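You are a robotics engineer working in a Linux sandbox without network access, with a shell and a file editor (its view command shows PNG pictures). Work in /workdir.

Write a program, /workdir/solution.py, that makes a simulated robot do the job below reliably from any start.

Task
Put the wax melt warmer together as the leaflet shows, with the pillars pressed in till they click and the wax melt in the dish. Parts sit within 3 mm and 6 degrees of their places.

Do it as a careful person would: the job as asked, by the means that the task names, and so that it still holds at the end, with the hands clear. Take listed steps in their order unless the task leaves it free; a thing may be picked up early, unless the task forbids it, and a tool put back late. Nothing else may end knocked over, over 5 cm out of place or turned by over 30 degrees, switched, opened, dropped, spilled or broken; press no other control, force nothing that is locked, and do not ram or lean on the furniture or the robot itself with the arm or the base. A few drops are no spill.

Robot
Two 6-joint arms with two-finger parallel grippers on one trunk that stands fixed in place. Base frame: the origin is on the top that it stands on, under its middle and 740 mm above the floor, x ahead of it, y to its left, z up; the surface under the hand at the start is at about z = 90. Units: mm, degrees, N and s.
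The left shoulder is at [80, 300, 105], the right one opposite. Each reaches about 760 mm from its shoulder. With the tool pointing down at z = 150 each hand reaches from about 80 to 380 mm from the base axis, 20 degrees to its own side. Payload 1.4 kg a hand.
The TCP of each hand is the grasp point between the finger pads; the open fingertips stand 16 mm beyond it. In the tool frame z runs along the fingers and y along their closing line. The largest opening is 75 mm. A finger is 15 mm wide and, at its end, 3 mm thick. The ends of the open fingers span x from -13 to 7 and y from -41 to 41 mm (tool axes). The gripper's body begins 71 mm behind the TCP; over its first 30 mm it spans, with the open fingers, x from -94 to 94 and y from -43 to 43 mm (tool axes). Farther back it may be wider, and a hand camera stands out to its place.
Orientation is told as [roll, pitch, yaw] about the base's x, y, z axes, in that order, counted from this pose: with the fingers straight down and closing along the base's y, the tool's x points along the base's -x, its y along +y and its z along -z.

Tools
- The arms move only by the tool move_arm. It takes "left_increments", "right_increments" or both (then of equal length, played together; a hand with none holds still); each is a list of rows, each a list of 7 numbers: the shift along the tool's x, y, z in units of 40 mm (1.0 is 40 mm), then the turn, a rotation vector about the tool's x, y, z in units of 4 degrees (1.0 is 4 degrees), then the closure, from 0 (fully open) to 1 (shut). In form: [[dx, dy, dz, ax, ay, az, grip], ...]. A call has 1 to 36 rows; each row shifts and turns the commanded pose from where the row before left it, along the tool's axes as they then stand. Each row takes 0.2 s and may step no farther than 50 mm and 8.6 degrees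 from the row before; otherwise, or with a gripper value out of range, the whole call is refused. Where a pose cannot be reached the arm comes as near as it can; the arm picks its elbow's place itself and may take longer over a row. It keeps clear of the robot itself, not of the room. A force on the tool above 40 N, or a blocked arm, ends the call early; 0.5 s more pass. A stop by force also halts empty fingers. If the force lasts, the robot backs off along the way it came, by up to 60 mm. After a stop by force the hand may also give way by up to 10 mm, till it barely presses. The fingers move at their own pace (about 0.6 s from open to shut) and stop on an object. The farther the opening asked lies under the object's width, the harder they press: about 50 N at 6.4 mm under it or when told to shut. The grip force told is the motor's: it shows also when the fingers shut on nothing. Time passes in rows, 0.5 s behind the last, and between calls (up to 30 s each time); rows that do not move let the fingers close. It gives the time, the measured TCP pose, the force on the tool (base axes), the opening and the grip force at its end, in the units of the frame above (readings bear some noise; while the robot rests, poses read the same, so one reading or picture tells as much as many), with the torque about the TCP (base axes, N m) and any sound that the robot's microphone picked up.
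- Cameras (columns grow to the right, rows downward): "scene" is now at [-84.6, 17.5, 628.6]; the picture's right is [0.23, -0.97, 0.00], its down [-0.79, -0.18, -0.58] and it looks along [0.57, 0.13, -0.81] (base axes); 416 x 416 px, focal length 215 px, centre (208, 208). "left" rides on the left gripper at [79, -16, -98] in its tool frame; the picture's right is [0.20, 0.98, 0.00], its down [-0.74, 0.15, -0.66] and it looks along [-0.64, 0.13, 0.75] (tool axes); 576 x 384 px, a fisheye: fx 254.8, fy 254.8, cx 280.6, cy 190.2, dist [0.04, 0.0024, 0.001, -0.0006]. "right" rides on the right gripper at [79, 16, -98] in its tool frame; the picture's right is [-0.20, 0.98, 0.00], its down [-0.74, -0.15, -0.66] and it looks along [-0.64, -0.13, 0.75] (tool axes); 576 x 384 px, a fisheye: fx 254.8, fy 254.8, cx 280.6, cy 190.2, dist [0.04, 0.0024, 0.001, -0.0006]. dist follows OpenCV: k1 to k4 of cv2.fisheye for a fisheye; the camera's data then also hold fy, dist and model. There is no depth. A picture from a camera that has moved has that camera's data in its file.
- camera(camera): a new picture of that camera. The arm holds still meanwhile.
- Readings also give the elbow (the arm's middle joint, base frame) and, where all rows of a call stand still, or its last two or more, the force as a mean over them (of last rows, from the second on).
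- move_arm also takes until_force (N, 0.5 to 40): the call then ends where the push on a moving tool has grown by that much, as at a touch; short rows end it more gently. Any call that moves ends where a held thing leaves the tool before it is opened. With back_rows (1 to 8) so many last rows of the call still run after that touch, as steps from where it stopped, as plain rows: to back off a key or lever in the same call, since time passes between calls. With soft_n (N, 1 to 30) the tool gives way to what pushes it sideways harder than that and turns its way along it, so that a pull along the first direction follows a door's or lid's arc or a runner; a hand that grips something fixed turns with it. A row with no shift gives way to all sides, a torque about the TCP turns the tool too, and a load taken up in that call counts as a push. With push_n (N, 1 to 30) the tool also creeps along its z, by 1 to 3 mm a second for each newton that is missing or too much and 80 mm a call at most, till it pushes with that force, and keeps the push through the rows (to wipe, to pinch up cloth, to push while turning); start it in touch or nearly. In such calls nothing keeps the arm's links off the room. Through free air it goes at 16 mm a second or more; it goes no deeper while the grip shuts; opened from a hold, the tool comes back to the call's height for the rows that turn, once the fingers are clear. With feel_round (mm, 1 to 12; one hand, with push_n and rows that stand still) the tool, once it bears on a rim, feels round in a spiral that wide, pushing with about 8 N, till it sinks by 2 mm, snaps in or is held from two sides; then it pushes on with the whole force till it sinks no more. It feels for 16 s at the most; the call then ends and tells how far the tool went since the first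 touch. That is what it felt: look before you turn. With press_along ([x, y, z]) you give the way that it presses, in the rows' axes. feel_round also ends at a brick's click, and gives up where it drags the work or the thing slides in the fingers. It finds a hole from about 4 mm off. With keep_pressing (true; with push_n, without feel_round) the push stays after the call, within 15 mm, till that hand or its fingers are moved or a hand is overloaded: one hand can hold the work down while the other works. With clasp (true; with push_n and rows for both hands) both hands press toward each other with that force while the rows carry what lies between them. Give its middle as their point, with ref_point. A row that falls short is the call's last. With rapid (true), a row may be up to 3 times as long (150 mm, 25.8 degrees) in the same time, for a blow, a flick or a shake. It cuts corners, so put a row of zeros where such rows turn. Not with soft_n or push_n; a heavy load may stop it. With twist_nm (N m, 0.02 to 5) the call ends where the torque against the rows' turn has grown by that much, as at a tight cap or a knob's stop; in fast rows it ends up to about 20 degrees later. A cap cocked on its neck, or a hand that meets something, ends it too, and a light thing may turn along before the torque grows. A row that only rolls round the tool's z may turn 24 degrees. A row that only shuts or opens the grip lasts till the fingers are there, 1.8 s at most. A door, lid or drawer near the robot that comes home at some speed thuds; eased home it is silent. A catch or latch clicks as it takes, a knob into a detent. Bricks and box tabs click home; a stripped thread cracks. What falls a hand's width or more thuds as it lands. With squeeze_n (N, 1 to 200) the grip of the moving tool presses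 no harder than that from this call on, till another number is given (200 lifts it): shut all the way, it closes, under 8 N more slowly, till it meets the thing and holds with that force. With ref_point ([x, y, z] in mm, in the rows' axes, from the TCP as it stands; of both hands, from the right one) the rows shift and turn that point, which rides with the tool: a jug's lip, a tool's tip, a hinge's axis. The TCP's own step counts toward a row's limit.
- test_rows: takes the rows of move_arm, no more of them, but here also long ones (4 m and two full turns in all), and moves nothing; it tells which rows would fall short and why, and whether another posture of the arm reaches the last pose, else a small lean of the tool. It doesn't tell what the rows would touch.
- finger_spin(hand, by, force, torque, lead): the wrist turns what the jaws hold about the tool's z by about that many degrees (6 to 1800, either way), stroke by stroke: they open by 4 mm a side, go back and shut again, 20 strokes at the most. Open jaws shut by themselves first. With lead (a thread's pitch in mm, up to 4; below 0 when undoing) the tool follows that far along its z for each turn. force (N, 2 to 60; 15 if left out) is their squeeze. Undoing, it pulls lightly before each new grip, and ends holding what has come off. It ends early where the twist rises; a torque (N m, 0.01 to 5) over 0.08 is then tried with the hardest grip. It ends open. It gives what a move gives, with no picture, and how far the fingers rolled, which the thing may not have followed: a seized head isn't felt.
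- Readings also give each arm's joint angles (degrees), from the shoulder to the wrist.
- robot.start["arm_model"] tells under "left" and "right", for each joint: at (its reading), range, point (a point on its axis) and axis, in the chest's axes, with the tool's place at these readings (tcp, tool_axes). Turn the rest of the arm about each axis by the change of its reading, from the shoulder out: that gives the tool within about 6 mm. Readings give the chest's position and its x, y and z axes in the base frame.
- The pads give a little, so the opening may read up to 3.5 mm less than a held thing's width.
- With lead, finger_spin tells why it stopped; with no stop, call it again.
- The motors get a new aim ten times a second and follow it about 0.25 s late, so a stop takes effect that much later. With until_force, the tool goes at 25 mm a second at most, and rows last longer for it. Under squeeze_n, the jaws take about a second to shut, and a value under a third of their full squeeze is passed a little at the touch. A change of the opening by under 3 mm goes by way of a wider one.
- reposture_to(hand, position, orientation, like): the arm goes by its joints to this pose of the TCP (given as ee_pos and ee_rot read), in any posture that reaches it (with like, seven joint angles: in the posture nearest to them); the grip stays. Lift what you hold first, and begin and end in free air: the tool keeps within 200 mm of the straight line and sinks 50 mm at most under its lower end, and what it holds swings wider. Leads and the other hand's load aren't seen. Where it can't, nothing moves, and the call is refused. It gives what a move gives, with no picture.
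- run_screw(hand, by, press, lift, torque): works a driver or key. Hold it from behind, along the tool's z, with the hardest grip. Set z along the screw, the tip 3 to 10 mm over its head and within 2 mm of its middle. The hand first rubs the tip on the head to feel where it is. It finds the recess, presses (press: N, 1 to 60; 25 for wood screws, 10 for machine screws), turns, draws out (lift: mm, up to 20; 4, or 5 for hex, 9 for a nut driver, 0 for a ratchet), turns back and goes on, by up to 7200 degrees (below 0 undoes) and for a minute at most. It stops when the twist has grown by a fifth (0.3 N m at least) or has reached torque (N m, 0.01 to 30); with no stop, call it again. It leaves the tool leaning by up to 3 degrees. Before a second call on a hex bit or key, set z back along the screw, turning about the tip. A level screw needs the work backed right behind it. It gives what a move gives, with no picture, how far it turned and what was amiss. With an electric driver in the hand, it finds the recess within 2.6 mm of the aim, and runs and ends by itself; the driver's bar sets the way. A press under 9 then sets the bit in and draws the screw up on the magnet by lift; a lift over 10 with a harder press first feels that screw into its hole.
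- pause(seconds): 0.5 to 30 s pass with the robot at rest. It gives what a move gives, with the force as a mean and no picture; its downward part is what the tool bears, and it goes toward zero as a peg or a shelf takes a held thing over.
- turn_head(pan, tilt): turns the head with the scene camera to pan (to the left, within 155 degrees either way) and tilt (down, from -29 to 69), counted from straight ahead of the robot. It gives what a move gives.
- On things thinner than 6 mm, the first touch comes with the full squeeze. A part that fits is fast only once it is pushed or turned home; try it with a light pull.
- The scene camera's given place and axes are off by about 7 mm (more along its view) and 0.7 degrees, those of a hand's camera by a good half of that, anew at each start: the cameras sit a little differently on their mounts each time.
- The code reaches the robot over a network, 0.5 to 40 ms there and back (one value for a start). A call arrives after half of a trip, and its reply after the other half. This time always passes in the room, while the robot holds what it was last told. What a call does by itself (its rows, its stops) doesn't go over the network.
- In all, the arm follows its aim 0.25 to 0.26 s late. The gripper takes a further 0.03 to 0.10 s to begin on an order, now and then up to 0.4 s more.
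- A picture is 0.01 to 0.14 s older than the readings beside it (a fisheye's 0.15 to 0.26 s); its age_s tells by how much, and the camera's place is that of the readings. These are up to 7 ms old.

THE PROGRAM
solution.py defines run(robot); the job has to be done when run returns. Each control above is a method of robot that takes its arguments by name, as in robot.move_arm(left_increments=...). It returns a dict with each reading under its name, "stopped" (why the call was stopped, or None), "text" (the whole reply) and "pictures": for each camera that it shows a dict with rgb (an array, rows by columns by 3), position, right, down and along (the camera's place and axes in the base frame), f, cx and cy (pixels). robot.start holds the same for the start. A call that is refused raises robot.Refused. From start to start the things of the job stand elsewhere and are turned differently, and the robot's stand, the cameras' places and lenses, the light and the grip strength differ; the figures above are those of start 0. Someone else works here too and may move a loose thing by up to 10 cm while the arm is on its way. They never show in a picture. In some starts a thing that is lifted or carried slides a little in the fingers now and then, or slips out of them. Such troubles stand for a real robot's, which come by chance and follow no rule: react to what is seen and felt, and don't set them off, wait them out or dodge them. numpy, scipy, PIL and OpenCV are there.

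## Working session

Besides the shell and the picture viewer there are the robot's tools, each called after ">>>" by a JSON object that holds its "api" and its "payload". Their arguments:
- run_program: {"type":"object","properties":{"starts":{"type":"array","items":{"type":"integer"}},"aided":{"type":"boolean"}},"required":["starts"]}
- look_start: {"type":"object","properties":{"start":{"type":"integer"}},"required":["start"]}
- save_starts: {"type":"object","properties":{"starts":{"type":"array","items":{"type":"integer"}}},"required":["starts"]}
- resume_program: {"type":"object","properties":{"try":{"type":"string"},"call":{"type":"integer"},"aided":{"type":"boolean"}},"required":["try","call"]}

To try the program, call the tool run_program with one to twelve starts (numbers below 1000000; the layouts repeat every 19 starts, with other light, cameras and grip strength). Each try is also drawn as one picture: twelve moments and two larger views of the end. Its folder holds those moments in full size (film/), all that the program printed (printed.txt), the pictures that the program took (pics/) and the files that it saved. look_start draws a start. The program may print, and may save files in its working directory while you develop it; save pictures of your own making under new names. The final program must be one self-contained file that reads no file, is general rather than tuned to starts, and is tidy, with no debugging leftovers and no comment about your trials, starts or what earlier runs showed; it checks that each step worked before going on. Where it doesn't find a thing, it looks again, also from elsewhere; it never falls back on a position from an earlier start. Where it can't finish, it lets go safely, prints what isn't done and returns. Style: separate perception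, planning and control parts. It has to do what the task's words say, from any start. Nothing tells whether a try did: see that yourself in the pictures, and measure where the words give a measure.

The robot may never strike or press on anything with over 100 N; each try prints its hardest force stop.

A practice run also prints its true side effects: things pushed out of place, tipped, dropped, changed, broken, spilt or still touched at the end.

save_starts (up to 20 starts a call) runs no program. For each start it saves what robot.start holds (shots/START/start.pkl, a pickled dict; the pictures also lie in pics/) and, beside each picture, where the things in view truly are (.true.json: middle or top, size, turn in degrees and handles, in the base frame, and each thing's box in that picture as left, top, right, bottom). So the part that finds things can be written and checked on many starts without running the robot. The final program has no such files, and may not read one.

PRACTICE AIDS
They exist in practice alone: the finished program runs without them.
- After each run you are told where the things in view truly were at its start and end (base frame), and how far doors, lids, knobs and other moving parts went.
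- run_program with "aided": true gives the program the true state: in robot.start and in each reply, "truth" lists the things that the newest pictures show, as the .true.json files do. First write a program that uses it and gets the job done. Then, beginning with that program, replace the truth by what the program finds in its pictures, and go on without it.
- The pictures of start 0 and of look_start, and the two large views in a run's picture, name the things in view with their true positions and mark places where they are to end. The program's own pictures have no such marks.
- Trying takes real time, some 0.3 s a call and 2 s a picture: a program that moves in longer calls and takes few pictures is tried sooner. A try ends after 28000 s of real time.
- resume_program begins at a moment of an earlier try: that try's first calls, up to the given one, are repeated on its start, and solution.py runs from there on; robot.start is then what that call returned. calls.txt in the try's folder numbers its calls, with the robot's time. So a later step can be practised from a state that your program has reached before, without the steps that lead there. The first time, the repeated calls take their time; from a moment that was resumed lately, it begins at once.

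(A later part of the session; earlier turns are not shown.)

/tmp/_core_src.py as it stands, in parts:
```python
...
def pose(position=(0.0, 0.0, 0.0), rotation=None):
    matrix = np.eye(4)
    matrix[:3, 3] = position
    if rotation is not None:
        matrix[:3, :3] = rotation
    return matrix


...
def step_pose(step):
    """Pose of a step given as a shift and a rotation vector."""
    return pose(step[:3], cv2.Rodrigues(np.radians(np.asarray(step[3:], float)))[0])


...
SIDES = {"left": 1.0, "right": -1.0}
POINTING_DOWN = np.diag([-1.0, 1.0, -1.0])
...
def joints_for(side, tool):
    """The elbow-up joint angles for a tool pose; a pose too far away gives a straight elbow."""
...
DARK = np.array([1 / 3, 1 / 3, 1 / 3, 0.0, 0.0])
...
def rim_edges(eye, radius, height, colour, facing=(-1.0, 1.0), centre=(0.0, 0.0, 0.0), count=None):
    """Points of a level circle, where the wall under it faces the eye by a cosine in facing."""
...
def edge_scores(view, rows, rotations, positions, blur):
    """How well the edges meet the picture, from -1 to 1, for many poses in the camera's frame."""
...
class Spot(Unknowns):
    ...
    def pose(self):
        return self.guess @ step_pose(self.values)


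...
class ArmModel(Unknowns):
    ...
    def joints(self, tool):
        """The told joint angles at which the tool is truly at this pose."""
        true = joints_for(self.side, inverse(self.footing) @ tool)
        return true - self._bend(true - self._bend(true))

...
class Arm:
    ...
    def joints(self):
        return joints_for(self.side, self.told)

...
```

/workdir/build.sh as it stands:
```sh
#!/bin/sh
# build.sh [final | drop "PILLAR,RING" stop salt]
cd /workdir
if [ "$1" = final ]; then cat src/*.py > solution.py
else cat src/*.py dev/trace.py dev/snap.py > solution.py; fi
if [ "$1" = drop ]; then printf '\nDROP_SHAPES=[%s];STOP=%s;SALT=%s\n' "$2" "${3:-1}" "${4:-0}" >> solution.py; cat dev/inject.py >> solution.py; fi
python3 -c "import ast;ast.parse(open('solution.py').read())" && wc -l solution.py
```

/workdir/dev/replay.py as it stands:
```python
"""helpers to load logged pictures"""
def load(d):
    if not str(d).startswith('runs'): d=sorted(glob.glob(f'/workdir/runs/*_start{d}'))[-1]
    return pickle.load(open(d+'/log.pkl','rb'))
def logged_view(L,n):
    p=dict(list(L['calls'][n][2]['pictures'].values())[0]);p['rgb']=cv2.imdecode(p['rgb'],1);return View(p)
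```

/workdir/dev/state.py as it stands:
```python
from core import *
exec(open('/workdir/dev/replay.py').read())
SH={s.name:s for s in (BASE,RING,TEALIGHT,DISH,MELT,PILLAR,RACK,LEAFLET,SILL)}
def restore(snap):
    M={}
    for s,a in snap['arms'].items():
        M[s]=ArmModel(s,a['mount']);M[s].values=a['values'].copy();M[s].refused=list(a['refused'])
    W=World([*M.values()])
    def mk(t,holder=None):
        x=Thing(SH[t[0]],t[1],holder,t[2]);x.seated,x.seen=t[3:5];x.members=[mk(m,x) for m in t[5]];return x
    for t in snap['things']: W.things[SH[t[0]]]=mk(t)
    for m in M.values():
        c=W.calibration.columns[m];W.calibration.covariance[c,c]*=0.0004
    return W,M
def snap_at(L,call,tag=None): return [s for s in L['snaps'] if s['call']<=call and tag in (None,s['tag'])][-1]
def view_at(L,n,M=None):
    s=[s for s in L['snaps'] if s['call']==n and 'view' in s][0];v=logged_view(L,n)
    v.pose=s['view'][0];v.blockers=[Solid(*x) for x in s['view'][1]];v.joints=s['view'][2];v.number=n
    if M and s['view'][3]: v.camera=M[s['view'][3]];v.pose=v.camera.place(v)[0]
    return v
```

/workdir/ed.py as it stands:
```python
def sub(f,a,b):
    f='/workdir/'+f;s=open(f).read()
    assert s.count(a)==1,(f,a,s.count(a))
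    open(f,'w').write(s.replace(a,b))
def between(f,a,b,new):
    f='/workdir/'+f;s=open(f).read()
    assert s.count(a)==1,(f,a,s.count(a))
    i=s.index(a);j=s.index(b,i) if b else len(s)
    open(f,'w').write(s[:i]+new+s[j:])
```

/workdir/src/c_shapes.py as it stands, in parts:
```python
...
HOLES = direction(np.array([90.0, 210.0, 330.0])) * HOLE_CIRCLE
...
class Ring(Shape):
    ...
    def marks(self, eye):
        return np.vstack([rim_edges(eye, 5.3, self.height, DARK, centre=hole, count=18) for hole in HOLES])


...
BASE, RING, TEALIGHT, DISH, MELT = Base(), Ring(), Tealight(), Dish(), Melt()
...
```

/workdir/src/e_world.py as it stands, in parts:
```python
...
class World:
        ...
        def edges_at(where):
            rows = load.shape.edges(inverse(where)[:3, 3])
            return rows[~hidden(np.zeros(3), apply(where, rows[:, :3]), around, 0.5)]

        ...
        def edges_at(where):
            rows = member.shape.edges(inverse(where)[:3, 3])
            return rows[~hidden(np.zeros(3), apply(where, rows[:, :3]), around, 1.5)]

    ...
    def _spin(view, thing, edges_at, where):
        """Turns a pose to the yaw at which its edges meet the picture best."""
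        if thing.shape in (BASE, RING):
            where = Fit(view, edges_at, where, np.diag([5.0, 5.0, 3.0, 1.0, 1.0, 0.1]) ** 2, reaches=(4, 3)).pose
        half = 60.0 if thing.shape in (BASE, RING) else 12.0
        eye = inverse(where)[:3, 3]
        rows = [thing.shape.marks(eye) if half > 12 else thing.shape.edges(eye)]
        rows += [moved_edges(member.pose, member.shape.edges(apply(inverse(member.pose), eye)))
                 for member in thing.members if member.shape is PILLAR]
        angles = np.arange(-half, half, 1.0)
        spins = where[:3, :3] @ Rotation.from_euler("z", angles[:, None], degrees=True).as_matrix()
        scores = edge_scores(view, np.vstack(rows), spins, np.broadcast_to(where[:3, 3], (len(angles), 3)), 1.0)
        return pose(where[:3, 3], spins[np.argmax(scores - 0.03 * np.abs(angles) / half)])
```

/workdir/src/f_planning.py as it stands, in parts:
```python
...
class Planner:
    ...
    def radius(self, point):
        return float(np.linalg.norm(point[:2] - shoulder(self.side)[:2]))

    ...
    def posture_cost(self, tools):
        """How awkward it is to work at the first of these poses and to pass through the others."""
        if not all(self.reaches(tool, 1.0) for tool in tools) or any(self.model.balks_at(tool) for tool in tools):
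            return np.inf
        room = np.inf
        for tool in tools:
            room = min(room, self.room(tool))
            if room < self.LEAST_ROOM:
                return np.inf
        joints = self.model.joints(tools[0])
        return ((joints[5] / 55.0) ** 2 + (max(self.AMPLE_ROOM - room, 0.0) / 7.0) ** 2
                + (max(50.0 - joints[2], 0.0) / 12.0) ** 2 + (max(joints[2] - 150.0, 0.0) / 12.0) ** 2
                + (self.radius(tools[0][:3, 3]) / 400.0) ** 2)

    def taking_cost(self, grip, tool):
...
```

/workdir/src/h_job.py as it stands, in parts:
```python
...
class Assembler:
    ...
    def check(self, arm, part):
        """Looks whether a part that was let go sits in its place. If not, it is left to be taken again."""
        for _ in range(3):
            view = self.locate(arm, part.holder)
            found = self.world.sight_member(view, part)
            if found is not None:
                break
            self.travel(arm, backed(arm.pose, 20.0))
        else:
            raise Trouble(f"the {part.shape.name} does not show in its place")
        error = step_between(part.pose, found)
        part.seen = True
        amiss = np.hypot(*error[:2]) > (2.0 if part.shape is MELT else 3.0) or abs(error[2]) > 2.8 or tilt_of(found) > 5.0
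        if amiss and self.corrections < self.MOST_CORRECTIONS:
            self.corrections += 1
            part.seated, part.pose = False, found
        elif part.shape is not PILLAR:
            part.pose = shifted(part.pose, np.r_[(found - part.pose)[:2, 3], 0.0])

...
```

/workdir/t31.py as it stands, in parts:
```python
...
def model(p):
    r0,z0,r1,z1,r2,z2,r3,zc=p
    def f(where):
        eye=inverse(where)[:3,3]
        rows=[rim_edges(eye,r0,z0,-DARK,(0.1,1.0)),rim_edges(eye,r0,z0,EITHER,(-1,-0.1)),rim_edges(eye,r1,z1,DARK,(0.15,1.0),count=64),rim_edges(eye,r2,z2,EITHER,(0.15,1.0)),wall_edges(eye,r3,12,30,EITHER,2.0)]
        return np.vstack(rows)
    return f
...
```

```bash
cd /workdir; export OMP_NUM_THREADS=1; python3 t23.py 0 1 2 3 4 5 6 7 8 9 > /tmp/before_a.txt 2>&1 &
cd /workdir; export OMP_NUM_THREADS=1; python3 t23.py 10 11 12 13 14 15 16 17 18 > /tmp/before_b.txt 2>&1; wait; cat > /tmp/e3.py <<'EOF'
exec(open('/workdir/ed.py').read())
sub('src/c_shapes.py','''        return np.vstack([rim_edges(eye, 5.3, self.height, DARK, centre=hole, count=18) for hole in HOLES])
''','''        face = self.height if eye[2] > self.height / 2 else 0.0
        return np.vstack([rim_edges(eye, 5.3, face, DARK, centre=hole, count=18) for hole in HOLES])
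''')
sub('src/e_world.py','''        return pose(where[:3, 3], spins[np.argmax(scores - 0.03 * np.abs(angles) / half)])''',
'''        spun = pose(where[:3, 3], spins[np.argmax(scores - 0.03 * np.abs(angles) / half)])
        return max((spun, where), key=lambda at: edge_scores(view, edges_at(at), at[None, :3, :3], at[None, :3, 3], 1.0)[0])''')
sub('src/f_planning.py','''        joints = self.model.joints(tools[0])
        return ((joints[5] / 55.0) ** 2 + (max(self.AMPLE_ROOM - room, 0.0) / 7.0) ** 2
                + (max(50.0 - joints[2], 0.0) / 12.0) ** 2 + (max(joints[2] - 150.0, 0.0) / 12.0) ** 2
                + (self.radius(tools[0][:3, 3]) / 400.0) ** 2)
''','''        _, _, elbows, wrists, _, rolls = np.transpose([self.model.joints(tool) for tool in tools])
        strains = ((self.AMPLE_ROOM - room) / 7.0, (50.0 - elbows[0]) / 12.0, (elbows[0] - 150.0) / 12.0,
                   (wrists.max() - 72.0) / 4.0, abs(rolls[0]) / 55.0, self.radius(tools[0][:3, 3]) / 400.0)
        return float(np.square(np.maximum(strains, 0.0)).sum())
''')
sub('src/h_job.py','(2.0 if part.shape is MELT else 3.0)','(1.7 if part.shape is MELT else 3.0)')
EOF
python3 /tmp/e3.py; ./build.sh; cat dev/core.py | head; (python3 t23.py 0 1 2 3 4 5 6 7 8 9 > /tmp/after_a.txt 2>&1 & python3 t23.py 10 11 12 13 14 15 16 17 18 > /tmp/after_b.txt 2>&1; wait); cat /tmp/before_?.txt | sed 's/ [0-9]*s$//' > /tmp/b; cat /tmp/after_?.txt | sed 's/ [0-9]*s$//' > /tmp/a; diff /tmp/b /tmp/a | grep '^[<>]' | sort -k2,2n -s
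```

```text
2476 solution.py
import glob,pickle,os,sys
import numpy as np
np.set_printoptions(precision=2,suppress=True,linewidth=200)
_src='\n'.join(open(f).read() for f in sorted(glob.glob('/workdir/src/*.py')))
open('/tmp/_core_src.py','w').write(_src)
exec(compile(_src,'/tmp/_core_src.py','exec'))
sys.path.insert(0,'/workdir')
from mont import montage
def told(r,side): return pose(r[side+'_ee_pos'],Rotation.from_euler('xyz',r[side+'_ee_rot'],degrees=True).as_matrix()@POINTING_DOWN)
def draw(view,fits,box=None,k=3):
< 0  | ight l2 p10 | llar l1 p15 | llar l2 p10 | llar l2 p10 | ring l1 p10 | dish r8 p30 | melt l1 p15
> 0  | ight l2 p10 | llar l1 p15 | llar l3 p15 | llar l6 p15 | ring l3 p20 | dish r8 p30 | melt r4 p25
< 1  | ight l3 p25 | llar l1 p15 | llar l1 p15 | llar l1 p10 | ring l1 p15 | dish l1 p15 | melt l1 p15
> 1  | ight l3 p25 | llar l1 p15 | llar l1 p15 | llar l1 p15 | ring l1 p15 | dish l1 p20 | melt l2 p20
< 2  | ight l1 p15 | llar l2 p15 | llar l2 p15 | llar l1 p15 | ring l1 p10 | dish l2 p15 | melt l1 p15
> 2  | ight l1 p15 | llar l2 p15 | llar l2 p15 | llar l1 p15 | ring l1 p15 | dish l2 p15 | melt l1 p15
< 3  | ight l5 p30 | llar l2 p15 | llar l2 p15 | llar l2 p15 | ring l1 p10 | dish l2 p15 | melt l2 p15
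> 3  | ight l5 p30 | llar l2 p15 | llar l2 p15 | llar l2 p20 | ring l1 p15 | dish l2 p15 | melt l2 p15
< 4  | ight l1 p10 | llar l1 p15 | llar l1 p15 | llar l2 p10 | ring l1 p15 | dish l1 p15 | melt l1 p15
> 4  | ight l1 p10 | llar l1 p15 | llar l1 p15 | llar l2 p15 | ring l1 p20 | dish l2 p20 | melt l2 p20
< 6  | ight l1 p15 RELAY[150.  35.] | ight r2 p15 | llar r6 p35 | llar r7 p35 | llar r8 p40 | ring r2 p15 | dish r2 p20 | melt l1 p15 RELAY[150.   0.] | melt r2 p20
> 6  | ight l1 p15 RELAY[150.  35.] | ight r2 p15 | llar r6 p35 | llar r7 p35 | llar r8 p40 | ring r2 p20 | dish r3 p25 | melt l1 p15 RELAY[150.   0.] | melt r3 p25
< 7  | ight l1 p15 | llar l2 p15 | llar l2 p15 | llar l2 p20 | ring l1 p15 | dish l2 p15 | melt l1 p10
> 7  | ight l1 p15 | llar l2 p15 | llar l2 p20 | llar l3 p25 | ring l1 p15 | dish l2 p15 | melt l2 p15
< 9  | ight l2 p15 | llar l2 p15 | llar l2 p15 | llar l2 p20 | ring l1 p15 | dish l3 p25 | melt l2 p15
> 9  | ight l2 p15 | llar l2 p15 | llar l2 p20 | llar l3 p25 | ring l1 p15 | dish l3 p25 | melt l2 p15
< 10  | ight l1 p15 | llar l2 p15 | llar l2 p15 | llar l1 p10 | ring l1 p10 | dish l5 p30 | melt l1 p10
> 10  | ight l1 p15 | llar l2 p15 | llar l2 p15 | llar l2 p15 | ring l2 p15 | dish l5 p30 | melt l1 p20
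< 11  | ight l1 p15 | llar l2 p15 | llar l2 p10 | llar l1 p15 | ring r1 p15 | dish r2 p15 | melt l2 p10
> 11  | ight l1 p15 | llar l2 p15 | llar l2 p10 | llar l1 p15 | ring r1 p15 | dish r2 p15 | melt l2 p15
< 12  | ight l1 p15 | llar l2 p15 | llar l2 p15 | llar l2 p20 | ring l1 p15 | dish l2 p15 | melt l2 p15
> 12  | ight l1 p15 | llar l2 p20 | llar l2 p20 | llar l3 p25 | ring l1 p15 | dish l2 p15 | melt l2 p20
< 13  | ight l1 p15 | llar l1 p15 | llar l2 p15 | llar l2 p10 | ring l1 p10 | dish l1 p15 | melt l2 p10
> 13  | ight l1 p15 | llar l1 p15 | llar l2 p15 | llar l2 p15 | ring l1 p15 | dish l2 p20 | melt l4 p15
< 14  | ight l3 p15 | llar l3 p25 | llar l2 p15 | llar l2 p15 | ring l3 p20 | dish l3 p20 | melt l3 p25
> 14  | ight l3 p15 | llar l3 p25 | llar l2 p20 | llar l3 p20 | ring l3 p25 | dish l4 p25 | melt l3 p25
< 15  | ight l2 p15 | llar l2 p10 | llar l2 p15 | llar l2 p15 | ring l1 p15 | dish r4 p25 | melt l2 p15
> 15  | ight l2 p15 | llar l2 p15 | llar l2 p20 | llar l2 p20 | ring l1 p15 | dish r4 p25 | melt l2 p20
< 16  | ight l3 p25 | llar l2 p15 | llar l2 p20 | llar l3 p20 | ring l2 p10 | dish l2 p15 | melt l1 p15
> 16  | ight l3 p25 | llar l2 p20 | llar l2 p20 | llar l3 p25 | ring l2 p15 | dish l2 p15 | melt l2 p15
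< 17  | ight l1 p15 | llar l2 p15 | llar l2 p15 | llar l2 p15 | ring l3 p15 | dish r1 p15 | melt r2 p20
> 17  | ight l1 p15 | llar l2 p15 | llar l2 p15 | llar l2 p15 | ring l3 p20 | dish r1 p15 | melt r2 p20
< 18  | ight l1 p10 | llar l2 p15 | llar l2 p15 | llar l2 p20 | ring l1 p5 | dish l1 p15 | melt l1 p10
> 18  | ight l1 p10 | llar l2 p15 | llar l2 p20 | llar l2 p20 | ring l2 p15 | dish l1 p15 | melt l2 p15
```

```bash
cd /workdir; export OMP_NUM_THREADS=1; cat > t35.py <<'EOF'
import sys;sys.path.insert(0,'dev')
from state import *
R=[]
for d in sorted(glob.glob('runs/024*')):
  L=load(d)
  for side in SIDES:
    def told_of(r): return pose(r[side+'_ee_pos'],Rotation.from_euler('xyz',r[side+'_ee_rot'],degrees=True).as_matrix()@POINTING_DOWN)
    cmd=told_of(L['calls'][0][2])
    for n,(name,kw,r) in enumerate(L['calls']):
        if name=='move_arm' and side+'_increments' in kw:
            for row in kw[side+'_increments']: cmd=cmd@step_pose(np.r_[np.array(row[:3])*40,np.array(row[3:6])*4])
            if r['stopped'] or any('out of reach' in k for k in r): cmd=told_of(r)
            else: R.append(np.r_[joints_for(side,cmd),joints_for(side,told_of(r))])
print([(j['at'],j['range']) for j in L['calls'][0][2]['arm_model']['left']['joints']] if 'joints' in L['calls'][0][2]['arm_model']['left'] else L['calls'][0][2]['arm_model']['left'])
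R=np.array(R)
for lo in range(60,90,2):
    s=R[(R[:,3]>=lo)&(R[:,3]<lo+2)]
    if len(s): e=s[:,9]-s[:,3];print(lo,len(s),np.percentile(e,[0,10,50,90,100]),'j3',np.percentile(s[:,2],[0,50]))
for lo in range(24,60,4):
    s=R[(R[:,2]>=lo)&(R[:,2]<lo+4)]
    if len(s): e=s[:,9]-s[:,3];print('elbow',lo,len(s),np.percentile(e,[0,10,50,90,100]))
EOF
python3 t35.py
```

```text
{'at': [0.27, 25.01, 0.0, 72.4, 82.81, 89.85, 0.31], 'range': [[-148.0, 173.0], [-88.0, 118.0], [0.0, 0.0], [2.0, 175.0], [-88.0, 88.0], [2.0, 178.0], [-118.0, 118.0]], 'point': [[60.0, 300.0, -40.9], [80.0, 299.9, 0.0], [80.0, 299.9, 0.0], [191.6, 299.4, 239.3], [442.3, 298.2, 267.2], [481.5, 298.0, 193.0], [441.9, 298.1, 157.9]], 'axis': [[0.0, 0.0, -1.0], [0.0046, 1.0, 0.0], [0.0, 0.0, 0.0], [0.0046, 1.0, 0.0], [0.0046, 1.0, 0.0], [1.0, -0.0046, -0.0039], [0.0039, 0.0026, 1.0]], 'slides': [False, False, False, False, False, False, False], 'tcp': [397.4, 297.8, 27.1], 'tool_axes': [[-1.0, -0.0008, 0.0039], [-0.0008, 1.0, -0.0026], [-0.0039, -0.0026, -1.0]]}
60 57 [-0.81 -0.57  0.07  0.57  1.57] j3 [46.1  93.91]
62 69 [-0.73 -0.28  0.09  0.55  0.82] j3 [43.04 80.88]
64 75 [-0.92 -0.32  0.24  0.73  1.32] j3 [47.08 82.84]
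66 83 [-0.77 -0.22  0.25  0.68  0.92] j3 [44.54 78.7 ]
68 62 [-0.82 -0.34  0.08  0.58  0.86] j3 [46.62 83.8 ]
70 87 [-1.51 -0.41  0.05  0.65  1.31] j3 [38.2  62.14]
72 51 [-1.22 -0.52 -0.02  0.42  0.52] j3 [32.77 70.94]
74 48 [-1.46 -0.49  0.01  0.37  1.08] j3 [ 34.47 100.08]
76 52 [-0.91 -0.5  -0.15  0.6   1.3 ] j3 [ 36.75 103.37]
78 88 [-1.15 -0.45 -0.13  0.21  0.65] j3 [ 33.51 102.93]
80 179 [-0.74 -0.41 -0.08  0.18  0.55] j3 [ 35.31 103.74]
82 44 [-1.88 -0.44 -0.11  0.19  0.43] j3 [27.21 70.96]
84 25 [-2.73 -2.08 -0.36 -0.05  0.04] j3 [ 27.06 103.03]
86 3 [-4.63 -4.39 -3.44 -3.19 -3.13] j3 [29.05 34.07]
elbow 24 2 [-2.73 -2.65 -2.31 -1.97 -1.88]
elbow 28 4 [-4.63 -3.82 -1.9  -0.11  0.63]
elbow 32 12 [-3.44 -3.04 -1.34  0.24  0.46]
elbow 36 7 [-0.47 -0.27  0.72  1.42  1.59]
elbow 40 12 [-0.73 -0.66 -0.19  0.62  0.65]
elbow 44 36 [-1.38 -0.77  0.11  0.82  1.28]
elbow 48 35 [-1.51 -0.55 -0.03  0.65  1.08]
elbow 52 45 [-0.82 -0.5   0.04  0.88  1.57]
elbow 56 56 [-0.77 -0.3   0.2   0.73  1.32]
```

```bash
cd /workdir; export OMP_NUM_THREADS=1; cat > /tmp/e3.py <<'EOF'
exec(open('/workdir/ed.py').read())
sub('src/f_planning.py','(50.0 - elbows[0]) / 12.0,','(48.0 - elbows.min()) / 9.0,')
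sub('src/f_planning.py','(wrists.max() - 72.0) / 4.0','(wrists.max() - 77.0) / 4.0')
EOF
python3 /tmp/e3.py; ./build.sh; (python3 t23.py 0 1 2 3 4 5 6 7 8 9 > /tmp/after_a.txt 2>&1 & python3 t23.py 10 11 12 13 14 15 16 17 18 > /tmp/after_b.txt 2>&1; wait); cat /tmp/after_?.txt
```

```text
2476 solution.py
0  | ight l2 p10 | llar l1 p15 | llar l2 p15 | llar l3 p15 | ring l2 p15 | dish r8 p30 | melt l2 p20 5s
1  | ight l3 p25 | llar l1 p15 | llar l1 p15 | llar l1 p10 | ring l1 p15 | dish l1 p15 | melt l1 p15 6s
2  | ight l1 p15 | llar l2 p15 | llar l2 p15 | llar l1 p15 | ring l1 p10 | dish l2 p15 | melt l1 p15 5s
3  | ight l5 p30 | llar l2 p15 | llar l2 p15 | llar l2 p15 | ring l1 p10 | dish l2 p15 | melt l2 p15 6s
4  | ight l1 p10 | llar l1 p15 | llar l1 p15 | llar l2 p10 | ring l1 p15 | dish l1 p15 | melt l1 p15 6s
5  | ight l1 p15 | llar l2 p15 | llar l2 p15 | llar l2 p20 | ring l1 p15 | dish l2 p15 | melt l1 p15 4s
6  | ight l1 p15 RELAY[150.  35.] | ight r2 p15 | llar r6 p35 | llar r7 p40 | llar r9 p45 | ring r2 p20 | dish r2 p20 | melt l1 p15 RELAY[150.   0.] | melt r2 p20 10s
7  | ight l1 p15 | llar l2 p15 | llar l2 p20 | llar l3 p25 | ring l1 p15 | dish l2 p15 | melt l1 p10 5s
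8  | ight l3 p5 | llar l2 p15 | llar l1 p15 | llar l1 p15 | ring l1 p15 | dish l2 p15 | melt l4 p30 5s
9  | ight l2 p15 | llar l2 p15 | llar l2 p20 | llar l3 p25 | ring l1 p15 | dish l3 p25 | melt l2 p15 4s
10  | ight l1 p15 | llar l2 p15 | llar l2 p15 | llar l2 p15 | ring l1 p10 | dish l5 p30 | melt l1 p15 6s
11  | ight l1 p15 | llar l2 p15 | llar l2 p10 | llar l1 p15 | ring r1 p15 | dish r2 p15 | melt l2 p15 5s
12  | ight l1 p15 | llar l2 p15 | llar l2 p20 | llar l3 p25 | ring l1 p15 | dish l2 p15 | melt l2 p15 5s
13  | ight l1 p15 | llar l1 p15 | llar l2 p15 | llar l2 p15 | ring l1 p15 | dish l1 p15 | melt l2 p15 6s
14  | ight l3 p15 | llar l4 p30 | llar l2 p15 | llar l2 p15 | ring l3 p20 | dish l4 p25 | melt l3 p25 5s
15  | ight l2 p15 | llar l2 p15 | llar l2 p15 | llar l2 p15 | ring l1 p15 | dish r4 p25 | melt l2 p15 4s
16  | ight l3 p25 | llar l2 p20 | llar l2 p20 | llar l3 p25 | ring l2 p10 | dish l2 p15 | melt l1 p15 4s
17  | ight l1 p15 | llar l2 p15 | llar l2 p15 | llar l2 p15 | ring l3 p15 | dish r1 p15 | melt r2 p20 5s
18  | ight l1 p10 | llar l2 p15 | llar l2 p15 | llar l2 p20 | ring l1 p10 | dish l1 p15 | melt l1 p15 5s
```

>>> {"api": "run_program", "payload": {"starts": [249,250,251,252,253,254,255,256,257,258,259,261]}}

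```text
start 249: the program ran to its end; ended at 307 s after 238 calls; force stops 0; side effects: none; picture: runs/025_start249/film.png
truly, at the start (base frame, mm): slate base middle [311.0, 166.0, 11.0], turned -61.0 degrees; tealight middle [337.0, 357.0, 8.0], turned -148.0 degrees; dish ring middle [177.0, 44.0, 5.0], turned 76.0 degrees; melt dish middle [412.0, -20.0, 16.0], turned -37.0 degrees; wax melt middle [252.0, 405.0, 10.0], turned -4.0 degrees; brass pillar middle [480.0, 308.0, 60.0], turned -130.0 degrees; brass pillar middle [451.0, 273.0, 60.0], turned -130.0 degrees; brass pillar middle [423.0, 239.0, 60.0], turned -130.0 degrees; pillar rack middle [451.0, 273.0, 11.0], turned -130.0 degrees
truly, at the end (base frame, mm): slate base middle [311.0, 166.0, 11.0], turned -61.0 degrees; tealight middle [311.0, 167.0, 25.0], turned 171.0 degrees; dish ring middle [311.0, 166.0, 105.0], turned 59.0 degrees; melt dish middle [311.0, 166.0, 114.0], turned -8.0 degrees; wax melt middle [311.0, 166.0, 123.0], turned -63.0 degrees; brass pillar middle [274.0, 188.0, 60.0], turned -159.0 degrees; brass pillar middle [310.0, 123.0, 60.0], turned -161.0 degrees; brass pillar middle [348.0, 187.0, 60.0], turned -142.0 degrees; second window handle middle [555.0, -263.0, 487.0], turned to 0.0 degrees (shut 0.0, open 90.0)
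truly, parts that move: second window handle turns from 0 (shut) to 90 (open) degrees: 0 at the start, 0 to 0 on the way, 0 at the end
The warmer is put together.

start 250: the program ran to its end; ended at 368 s after 295 calls; force stops 0; side effects: none; picture: runs/025_start250/film.png
truly, at the start (base frame, mm): slate base middle [348.0, 259.0, 11.0], turned -125.0 degrees; tealight middle [630.0, 414.0, 8.0], turned -39.0 degrees; dish ring middle [198.0, 110.0, 5.0], turned -105.0 degrees; melt dish middle [318.0, -79.0, 16.0], turned 165.0 degrees; wax melt middle [427.0, -35.0, 10.0], turned -83.0 degrees; brass pillar middle [500.0, 400.0, 60.0], turned -131.0 degrees; brass pillar middle [471.0, 366.0, 60.0], turned -131.0 degrees; brass pillar middle [442.0, 331.0, 60.0], turned -131.0 degrees; pillar rack middle [471.0, 366.0, 11.0], turned -131.0 degrees; second window handle middle [590.0, -228.0, 487.0], turned to 0.0 degrees (shut 0.0, open 90.0)
truly, at the end (base frame, mm): slate base middle [348.0, 259.0, 11.0], turned -125.0 degrees; tealight middle [347.0, 259.0, 25.0], turned -73.0 degrees; dish ring middle [348.0, 259.0, 105.0], turned -5.0 degrees; melt dish middle [349.0, 259.0, 114.0], turned -147.0 degrees; wax melt middle [348.0, 259.0, 123.0], turned -48.0 degrees; brass pillar middle [309.0, 241.0, 60.0], turned -158.0 degrees; brass pillar middle [352.0, 301.0, 60.0], turned -155.0 degrees; pillar rack middle [471.0, 366.0, 11.0], turned -131.0 degrees
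truly, parts that move: second window handle turns from 0 (shut) to 90 (open) degrees: 0 at the start, 0 to 0 on the way, 0 at the end
The warmer is put together.

start 251: the program ran to its end; ended at 1576 s after 693 calls; force stops 0; side effects: none; picture: runs/025_start251/film.png
truly, at the start (base frame, mm): slate base middle [239.0, 226.0, 11.0], turned -123.0 degrees; tealight middle [246.0, 367.0, 8.0], turned -132.0 degrees; dish ring middle [150.0, 38.0, 5.0], turned 54.0 degrees; melt dish middle [395.0, 47.0, 16.0], turned 35.0 degrees; wax melt middle [467.0, 151.0, 10.0], turned -97.0 degrees; brass pillar middle [471.0, 282.0, 60.0], turned -159.0 degrees; brass pillar middle [429.0, 266.0, 60.0], turned -159.0 degrees; brass pillar middle [387.0, 250.0, 60.0], turned -159.0 degrees; pillar rack middle [429.0, 266.0, 11.0], turned -159.0 degrees; warmer leaflet middle [701.0, 136.0, 133.0], turned -136.0 degrees; second window handle middle [555.0, -263.0, 487.0], turned to 0.0 degrees (shut 0.0, open 90.0)
truly, at the end (base frame, mm): slate base middle [239.0, 227.0, 11.0], turned -122.0 degrees; tealight middle [239.0, 227.0, 25.0], turned -177.0 degrees; dish ring middle [150.0, 38.0, 5.0], turned 54.0 degrees; melt dish middle [395.0, 47.0, 16.0], turned 35.0 degrees; wax melt middle [502.0, 151.0, 10.0], turned -100.0 degrees; brass pillar middle [233.0, 293.0, 8.0], turned -92.0 degrees; brass pillar middle [240.0, 270.0, 60.0], turned -134.0 degrees; brass pillar middle [481.0, 154.0, 8.0], turned 179.0 degrees; pillar rack middle [429.0, 266.0, 11.0], turned -159.0 degrees; second window handle middle [555.0, -263.0, 487.0], turned to 0.0 degrees (shut 0.0, open 90.0)
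truly, parts that move: second window handle turns from 0 (shut) to 90 (open) degrees: 0 at the start, 0 to 0 on the way, 0 at the end
Trouble: the left arm does not get there.
Trouble: the brass pillar slipped out of the fingers.
Trouble: the brass pillar or its place is out of reach.
Trouble: the brass pillar or its place is out of reach.
Trouble: the brass pillar or its place is out of reach.
Trouble: the brass pillar or its place is out of reach.
Trouble: the brass pillar or its place is out of reach.
Trouble: the brass pillar or its place is out of reach.
Trouble: the brass pillar or its place is out of reach.
Trouble: the brass pillar or its place is out of reach.
Trouble: the brass pillar or its place is out of reach.
Trouble: the brass pillar or its place is out of reach.
Trouble: the brass pillar or its place is out of reach.
Not put in place: brass pillar, dish ring, melt dish, wax melt.

start 252: the program ran to its end; ended at 316 s after 243 calls; force stops 0; side effects: none; picture: runs/025_start252/film.png
truly, at the start (base frame, mm): slate base middle [341.0, 222.0, 11.0], turned 168.0 degrees; tealight middle [310.0, 80.0, 8.0], turned 16.0 degrees; dish ring middle [198.0, -22.0, 5.0], turned -115.0 degrees; melt dish middle [357.0, -100.0, 16.0], turned 53.0 degrees; wax melt middle [327.0, 411.0, 10.0], turned -146.0 degrees; brass pillar middle [550.0, 320.0, 60.0], turned -166.0 degrees; brass pillar middle [506.0, 309.0, 60.0], turned -166.0 degrees; brass pillar middle [463.0, 298.0, 60.0], turned -166.0 degrees; pillar rack middle [506.0, 309.0, 11.0], turned -166.0 degrees; warmer leaflet middle [660.0, 108.0, 133.0], turned -141.0 degrees; second window handle middle [590.0, -228.0, 487.0], turned to 0.0 degrees (shut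 0.0, open 90.0)
truly, at the end (base frame, mm): slate base middle [341.0, 222.0, 11.0], turned 168.0 degrees; tealight middle [340.0, 222.0, 25.0], turned 41.0 degrees; dish ring middle [341.0, 222.0, 105.0], turned -72.0 degrees; melt dish middle [341.0, 221.0, 114.0], turned 91.0 degrees; wax melt middle [342.0, 222.0, 123.0], turned 176.0 degrees; brass pillar middle [309.0, 251.0, 60.0], turned -179.0 degrees; brass pillar middle [332.0, 180.0, 60.0], turned 169.0 degrees
truly, parts that move: second window handle turns from 0 (shut) to 90 (open) degrees: 0 at the start, 0 to 0 on the way, 0 at the end
The warmer is put together.

start 253: the program ran to its end; ended at 562 s after 397 calls; force stops 0; side effects: none; picture: runs/025_start253/film.png
truly, at the start (base frame, mm): slate base middle [506.0, -217.0, 11.0], turned 83.0 degrees; tealight middle [269.0, 335.0, 8.0], turned 54.0 degrees; dish ring middle [240.0, -50.0, 5.0], turned 96.0 degrees; melt dish middle [379.0, -81.0, 16.0], turned -122.0 degrees; wax melt middle [374.0, 395.0, 10.0], turned 94.0 degrees; brass pillar middle [378.0, 211.0, 60.0], turned -63.0 degrees; brass pillar middle [399.0, 171.0, 60.0], turned -63.0 degrees; brass pillar middle [419.0, 131.0, 60.0], turned -63.0 degrees; pillar rack middle [399.0, 171.0, 11.0], turned -63.0 degrees; warmer leaflet middle [617.0, 309.0, 133.0], turned -89.0 degrees
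truly, at the end (base frame, mm): slate base middle [506.0, -217.0, 11.0], turned 83.0 degrees; tealight middle [506.0, -217.0, 25.0], turned -92.0 degrees; dish ring middle [507.0, -217.0, 105.0], turned 84.0 degrees; melt dish middle [506.0, -217.0, 114.0], turned -146.0 degrees; wax melt middle [507.0, -218.0, 123.0], turned -58.0 degrees; brass pillar middle [464.0, -212.0, 60.0], turned -110.0 degrees; brass pillar middle [524.0, -256.0, 60.0], turned -112.0 degrees; brass pillar middle [532.0, -182.0, 60.0], turned -98.0 degrees; pillar rack middle [398.0, 170.0, 11.0], turned -62.0 degrees; warmer leaflet middle [617.0, 309.0, 133.0], turned -89.0 degrees
truly, parts that move: second window handle turns from 0 (shut) to 90 (open) degrees: 0 at the start, 0 to 0 on the way, 0 at the end
Trouble: the tealight does not show in its place.
Trouble: the right arm does not get there.
The warmer is put together.

start 254: the program ran to its end; ended at 321 s after 244 calls; force stops 0; side effects: none; picture: runs/025_start254/film.png
truly, at the start (base frame, mm): slate base middle [328.0, 232.0, 11.0], turned 142.0 degrees; tealight middle [297.0, 380.0, 8.0], turned 55.0 degrees; dish ring middle [253.0, 109.0, 5.0], turned -131.0 degrees; melt dish middle [392.0, 6.0, 16.0], turned -92.0 degrees; wax melt middle [181.0, 444.0, 10.0], turned -96.0 degrees; brass pillar middle [561.0, 348.0, 60.0], turned -135.0 degrees; brass pillar middle [529.0, 316.0, 60.0], turned -135.0 degrees; brass pillar middle [497.0, 284.0, 60.0], turned -135.0 degrees; second window handle middle [555.0, -193.0, 487.0], turned to 0.0 degrees (shut 0.0, open 90.0); pillar rack middle [529.0, 316.0, 11.0], turned -135.0 degrees
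truly, at the end (base frame, mm): slate base middle [328.0, 232.0, 11.0], turned 142.0 degrees; tealight middle [328.0, 233.0, 25.0], turned 22.0 degrees; dish ring middle [328.0, 233.0, 105.0], turned -98.0 degrees; melt dish middle [329.0, 233.0, 114.0], turned -64.0 degrees; wax melt middle [329.0, 233.0, 123.0], turned 168.0 degrees; brass pillar middle [312.0, 272.0, 60.0], turned -147.0 degrees; brass pillar middle [302.0, 198.0, 60.0], turned -175.0 degrees; brass pillar middle [371.0, 226.0, 60.0], turned -177.0 degrees; second window handle middle [555.0, -193.0, 487.0], turned to 0.0 degrees (shut 0.0, open 90.0)
truly, parts that move: second window handle turns from 0 (shut) to 90 (open) degrees: 0 at the start, 0 to 0 on the way, 0 at the end
The warmer is put together.

start 255: the program ran to its end; ended at 346 s after 264 calls; force stops 0; side effects: none; picture: runs/025_start255/film.png
truly, at the start (base frame, mm): slate base middle [378.0, 426.0, 11.0], turned 133.0 degrees; tealight middle [243.0, 180.0, 8.0], turned -80.0 degrees; dish ring middle [191.0, 22.0, 5.0], turned 170.0 degrees; melt dish middle [381.0, -64.0, 16.0], turned 176.0 degrees; wax melt middle [632.0, 328.0, 10.0], turned -138.0 degrees; brass pillar middle [394.0, 253.0, 60.0], turned -153.0 degrees; brass pillar middle [354.0, 232.0, 60.0], turned -153.0 degrees; brass pillar middle [314.0, 212.0, 60.0], turned -153.0 degrees; pillar rack middle [354.0, 232.0, 11.0], turned -153.0 degrees; warmer leaflet middle [635.0, 109.0, 133.0], turned -136.0 degrees; second window handle middle [555.0, -263.0, 487.0], turned to 0.0 degrees (shut 0.0, open 90.0)
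truly, at the end (base frame, mm): slate base middle [378.0, 426.0, 11.0], turned 133.0 degrees; tealight middle [378.0, 426.0, 25.0], turned 51.0 degrees; dish ring middle [378.0, 426.0, 105.0], turned -107.0 degrees; melt dish middle [378.0, 427.0, 114.0], turned -113.0 degrees; wax melt middle [378.0, 427.0, 123.0], turned -119.0 degrees; brass pillar middle [346.0, 396.0, 60.0], turned -127.0 degrees; brass pillar middle [368.0, 468.0, 60.0], turned -126.0 degrees; pillar rack middle [354.0, 232.0, 11.0], turned -153.0 degrees
truly, parts that move: second window handle turns from 0 (shut) to 90 (open) degrees: 0 at the start, 0 to 0 on the way, 0 at the end
The warmer is put together.

start 256: the program ran to its end; ended at 554 s after 398 calls; force stops 0; side effects: none; picture: runs/025_start256/film.png
truly, at the start (base frame, mm): slate base middle [351.0, 405.0, 11.0], turned -35.0 degrees; tealight middle [436.0, 139.0, 8.0], turned -100.0 degrees; dish ring middle [262.0, 215.0, 5.0], turned 66.0 degrees; melt dish middle [468.0, -55.0, 16.0], turned 57.0 degrees; wax melt middle [492.0, 177.0, 10.0], turned -139.0 degrees; brass pillar middle [560.0, 321.0, 60.0], turned -134.0 degrees; brass pillar middle [529.0, 289.0, 60.0], turned -134.0 degrees; brass pillar middle [498.0, 256.0, 60.0], turned -134.0 degrees; pillar rack middle [529.0, 289.0, 11.0], turned -134.0 degrees; warmer leaflet middle [714.0, 158.0, 133.0], turned -137.0 degrees; second window handle middle [590.0, -228.0, 487.0], turned to 0.0 degrees (shut 0.0, open 90.0)
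truly, at the end (base frame, mm): slate base middle [352.0, 405.0, 11.0], turned -34.0 degrees; tealight middle [352.0, 405.0, 25.0], turned -56.0 degrees; dish ring middle [352.0, 405.0, 105.0], turned 86.0 degrees; melt dish middle [353.0, 405.0, 114.0], turned 119.0 degrees; wax melt middle [353.0, 404.0, 123.0], turned -101.0 degrees; brass pillar middle [371.0, 366.0, 60.0], turned -123.0 degrees; brass pillar middle [309.0, 408.0, 60.0], turned 28.0 degrees
truly, parts that move: second window handle turns from 0 (shut) to 90 (open) degrees: 0 at the start, 0 to 0 on the way, 0 at the end
Trouble: the brass pillar slipped out of the fingers.
Trouble: the place of the brass pillar is out of the left hand's reach.
The warmer is put together.

start 257: the program ran to its end; ended at 359 s after 277 calls; force stops 0; side effects: none; picture: runs/025_start257/film.png
truly, at the start (base frame, mm): slate base middle [241.0, 165.0, 11.0], turned -47.0 degrees; tealight middle [364.0, 277.0, 8.0], turned 108.0 degrees; dish ring middle [84.0, -88.0, 5.0], turned 49.0 degrees; melt dish middle [413.0, -61.0, 16.0], turned -86.0 degrees; wax melt middle [242.0, 376.0, 10.0], turned -78.0 degrees; brass pillar middle [474.0, 154.0, 60.0], turned -124.0 degrees; brass pillar middle [449.0, 117.0, 60.0], turned -124.0 degrees; brass pillar middle [424.0, 80.0, 60.0], turned -124.0 degrees; pillar rack middle [449.0, 117.0, 11.0], turned -124.0 degrees; warmer leaflet middle [655.0, 88.0, 133.0], turned -139.0 degrees; second window handle middle [520.0, -299.0, 487.0], turned to 0.0 degrees (shut 0.0, open 90.0)
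truly, at the end (base frame, mm): slate base middle [241.0, 165.0, 11.0], turned -47.0 degrees; tealight middle [241.0, 166.0, 25.0], turned 76.0 degrees; dish ring middle [242.0, 165.0, 105.0], turned 74.0 degrees; melt dish middle [243.0, 165.0, 114.0], turned -137.0 degrees; wax melt middle [242.0, 165.0, 123.0], turned -167.0 degrees; brass pillar middle [200.0, 177.0, 60.0], turned -131.0 degrees; brass pillar middle [273.0, 195.0, 60.0], turned -126.0 degrees; brass pillar middle [251.0, 123.0, 60.0], turned -137.0 degrees; second window handle middle [520.0, -299.0, 487.0], turned to 0.0 degrees (shut 0.0, open 90.0)
truly, parts that move: second window handle turns from 0 (shut) to 90 (open) degrees: 0 at the start, 0 to 0 on the way, 0 at the end
Trouble: the left arm does not get there.
The warmer is put together.

start 258: the program ran to its end; ended at 340 s after 247 calls; force stops 0; side effects: none; picture: runs/025_start258/film.png
truly, at the start (base frame, mm): slate base middle [147.0, -37.0, 11.0], turned 9.0 degrees; tealight middle [301.0, 131.0, 8.0], turned -122.0 degrees; dish ring middle [334.0, -171.0, 5.0], turned 103.0 degrees; melt dish middle [424.0, -48.0, 16.0], turned 63.0 degrees; wax melt middle [230.0, 289.0, 10.0], turned -48.0 degrees; brass pillar middle [403.0, 254.0, 60.0], turned -91.0 degrees; brass pillar middle [402.0, 209.0, 60.0], turned -91.0 degrees; brass pillar middle [401.0, 164.0, 60.0], turned -91.0 degrees; pillar rack middle [402.0, 209.0, 11.0], turned -91.0 degrees; warmer leaflet middle [594.0, 269.0, 133.0], turned -94.0 degrees
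truly, at the end (base frame, mm): slate base middle [147.0, -37.0, 11.0], turned 8.0 degrees; dish ring middle [147.0, -37.0, 105.0], turned 128.0 degrees; melt dish middle [147.0, -38.0, 114.0], turned 99.0 degrees; wax melt middle [147.0, -39.0, 123.0], turned -164.0 degrees; brass pillar middle [113.0, -64.0, 60.0], turned -158.0 degrees; brass pillar middle [140.0, 5.0, 60.0], turned -143.0 degrees; pillar rack middle [402.0, 209.0, 11.0], turned -91.0 degrees; warmer leaflet middle [594.0, 269.0, 133.0], turned -94.0 degrees
The warmer is put together.

start 259: the program ran to its end; ended at 320 s after 251 calls; force stops 0; side effects: none; picture: runs/025_start259/film.png
truly, at the start (base frame, mm): slate base middle [308.0, 307.0, 11.0], turned -79.0 degrees; tealight middle [340.0, 156.0, 8.0], turned 37.0 degrees; dish ring middle [219.0, 97.0, 5.0], turned 22.0 degrees; melt dish middle [301.0, -53.0, 16.0], turned -88.0 degrees; wax melt middle [462.0, 384.0, 10.0], turned 53.0 degrees; brass pillar middle [562.0, 342.0, 60.0], turned -128.0 degrees; brass pillar middle [534.0, 307.0, 60.0], turned -128.0 degrees; brass pillar middle [506.0, 272.0, 60.0], turned -128.0 degrees; second window handle middle [555.0, -193.0, 487.0], turned to 0.0 degrees (shut 0.0, open 90.0)
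truly, at the end (base frame, mm): slate base middle [308.0, 307.0, 11.0], turned -79.0 degrees; tealight middle [307.0, 307.0, 25.0], turned 65.0 degrees; dish ring middle [308.0, 307.0, 105.0], turned 40.0 degrees; melt dish middle [308.0, 308.0, 114.0], turned -31.0 degrees; wax melt middle [309.0, 307.0, 123.0], turned 73.0 degrees; brass pillar middle [280.0, 340.0, 60.0], turned -113.0 degrees; brass pillar middle [293.0, 267.0, 60.0], turned -123.0 degrees
truly, parts that move: second window handle turns from 0 (shut) to 90 (open) degrees: 0 at the start, 0 to 0 on the way, 0 at the end
The warmer is put together.

start 261: the program ran to its end; ended at 352 s after 282 calls; force stops 0; side effects: none; picture: runs/025_start261/film.png
truly, at the start (base frame, mm): slate base middle [504.0, 475.0, 11.0], turned 48.0 degrees; tealight middle [341.0, 378.0, 8.0], turned -16.0 degrees; dish ring middle [295.0, 99.0, 5.0], turned -58.0 degrees; melt dish middle [420.0, -15.0, 16.0], turned 6.0 degrees; wax melt middle [354.0, 240.0, 10.0], turned -155.0 degrees; brass pillar middle [464.0, 359.0, 60.0], turned -142.0 degrees; brass pillar middle [429.0, 331.0, 60.0], turned -142.0 degrees; brass pillar middle [394.0, 303.0, 60.0], turned -142.0 degrees; pillar rack middle [429.0, 331.0, 11.0], turned -142.0 degrees; warmer leaflet middle [628.0, 229.0, 133.0], turned -137.0 degrees; second window handle middle [555.0, -193.0, 487.0], turned to 0.0 degrees (shut 0.0, open 90.0)
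truly, at the end (base frame, mm): slate base middle [504.0, 475.0, 11.0], turned 48.0 degrees; tealight middle [504.0, 475.0, 25.0], turned -40.0 degrees; dish ring middle [504.0, 475.0, 105.0], turned 48.0 degrees; melt dish middle [505.0, 476.0, 114.0], turned 70.0 degrees; wax melt middle [505.0, 477.0, 123.0], turned -121.0 degrees; brass pillar middle [495.0, 433.0, 60.0], turned -134.0 degrees; brass pillar middle [473.0, 504.0, 60.0], turned -136.0 degrees; brass pillar middle [545.0, 488.0, 60.0], turned -122.0 degrees; pillar rack middle [429.0, 331.0, 11.0], turned -142.0 degrees; second window handle middle [555.0, -193.0, 487.0], turned to 0.0 degrees (shut 0.0, open 90.0)
truly, parts that move: second window handle turns from 0 (shut) to 90 (open) degrees: 0 at the start, 0 to 0 on the way, 0 at the end
The warmer is put together.
```

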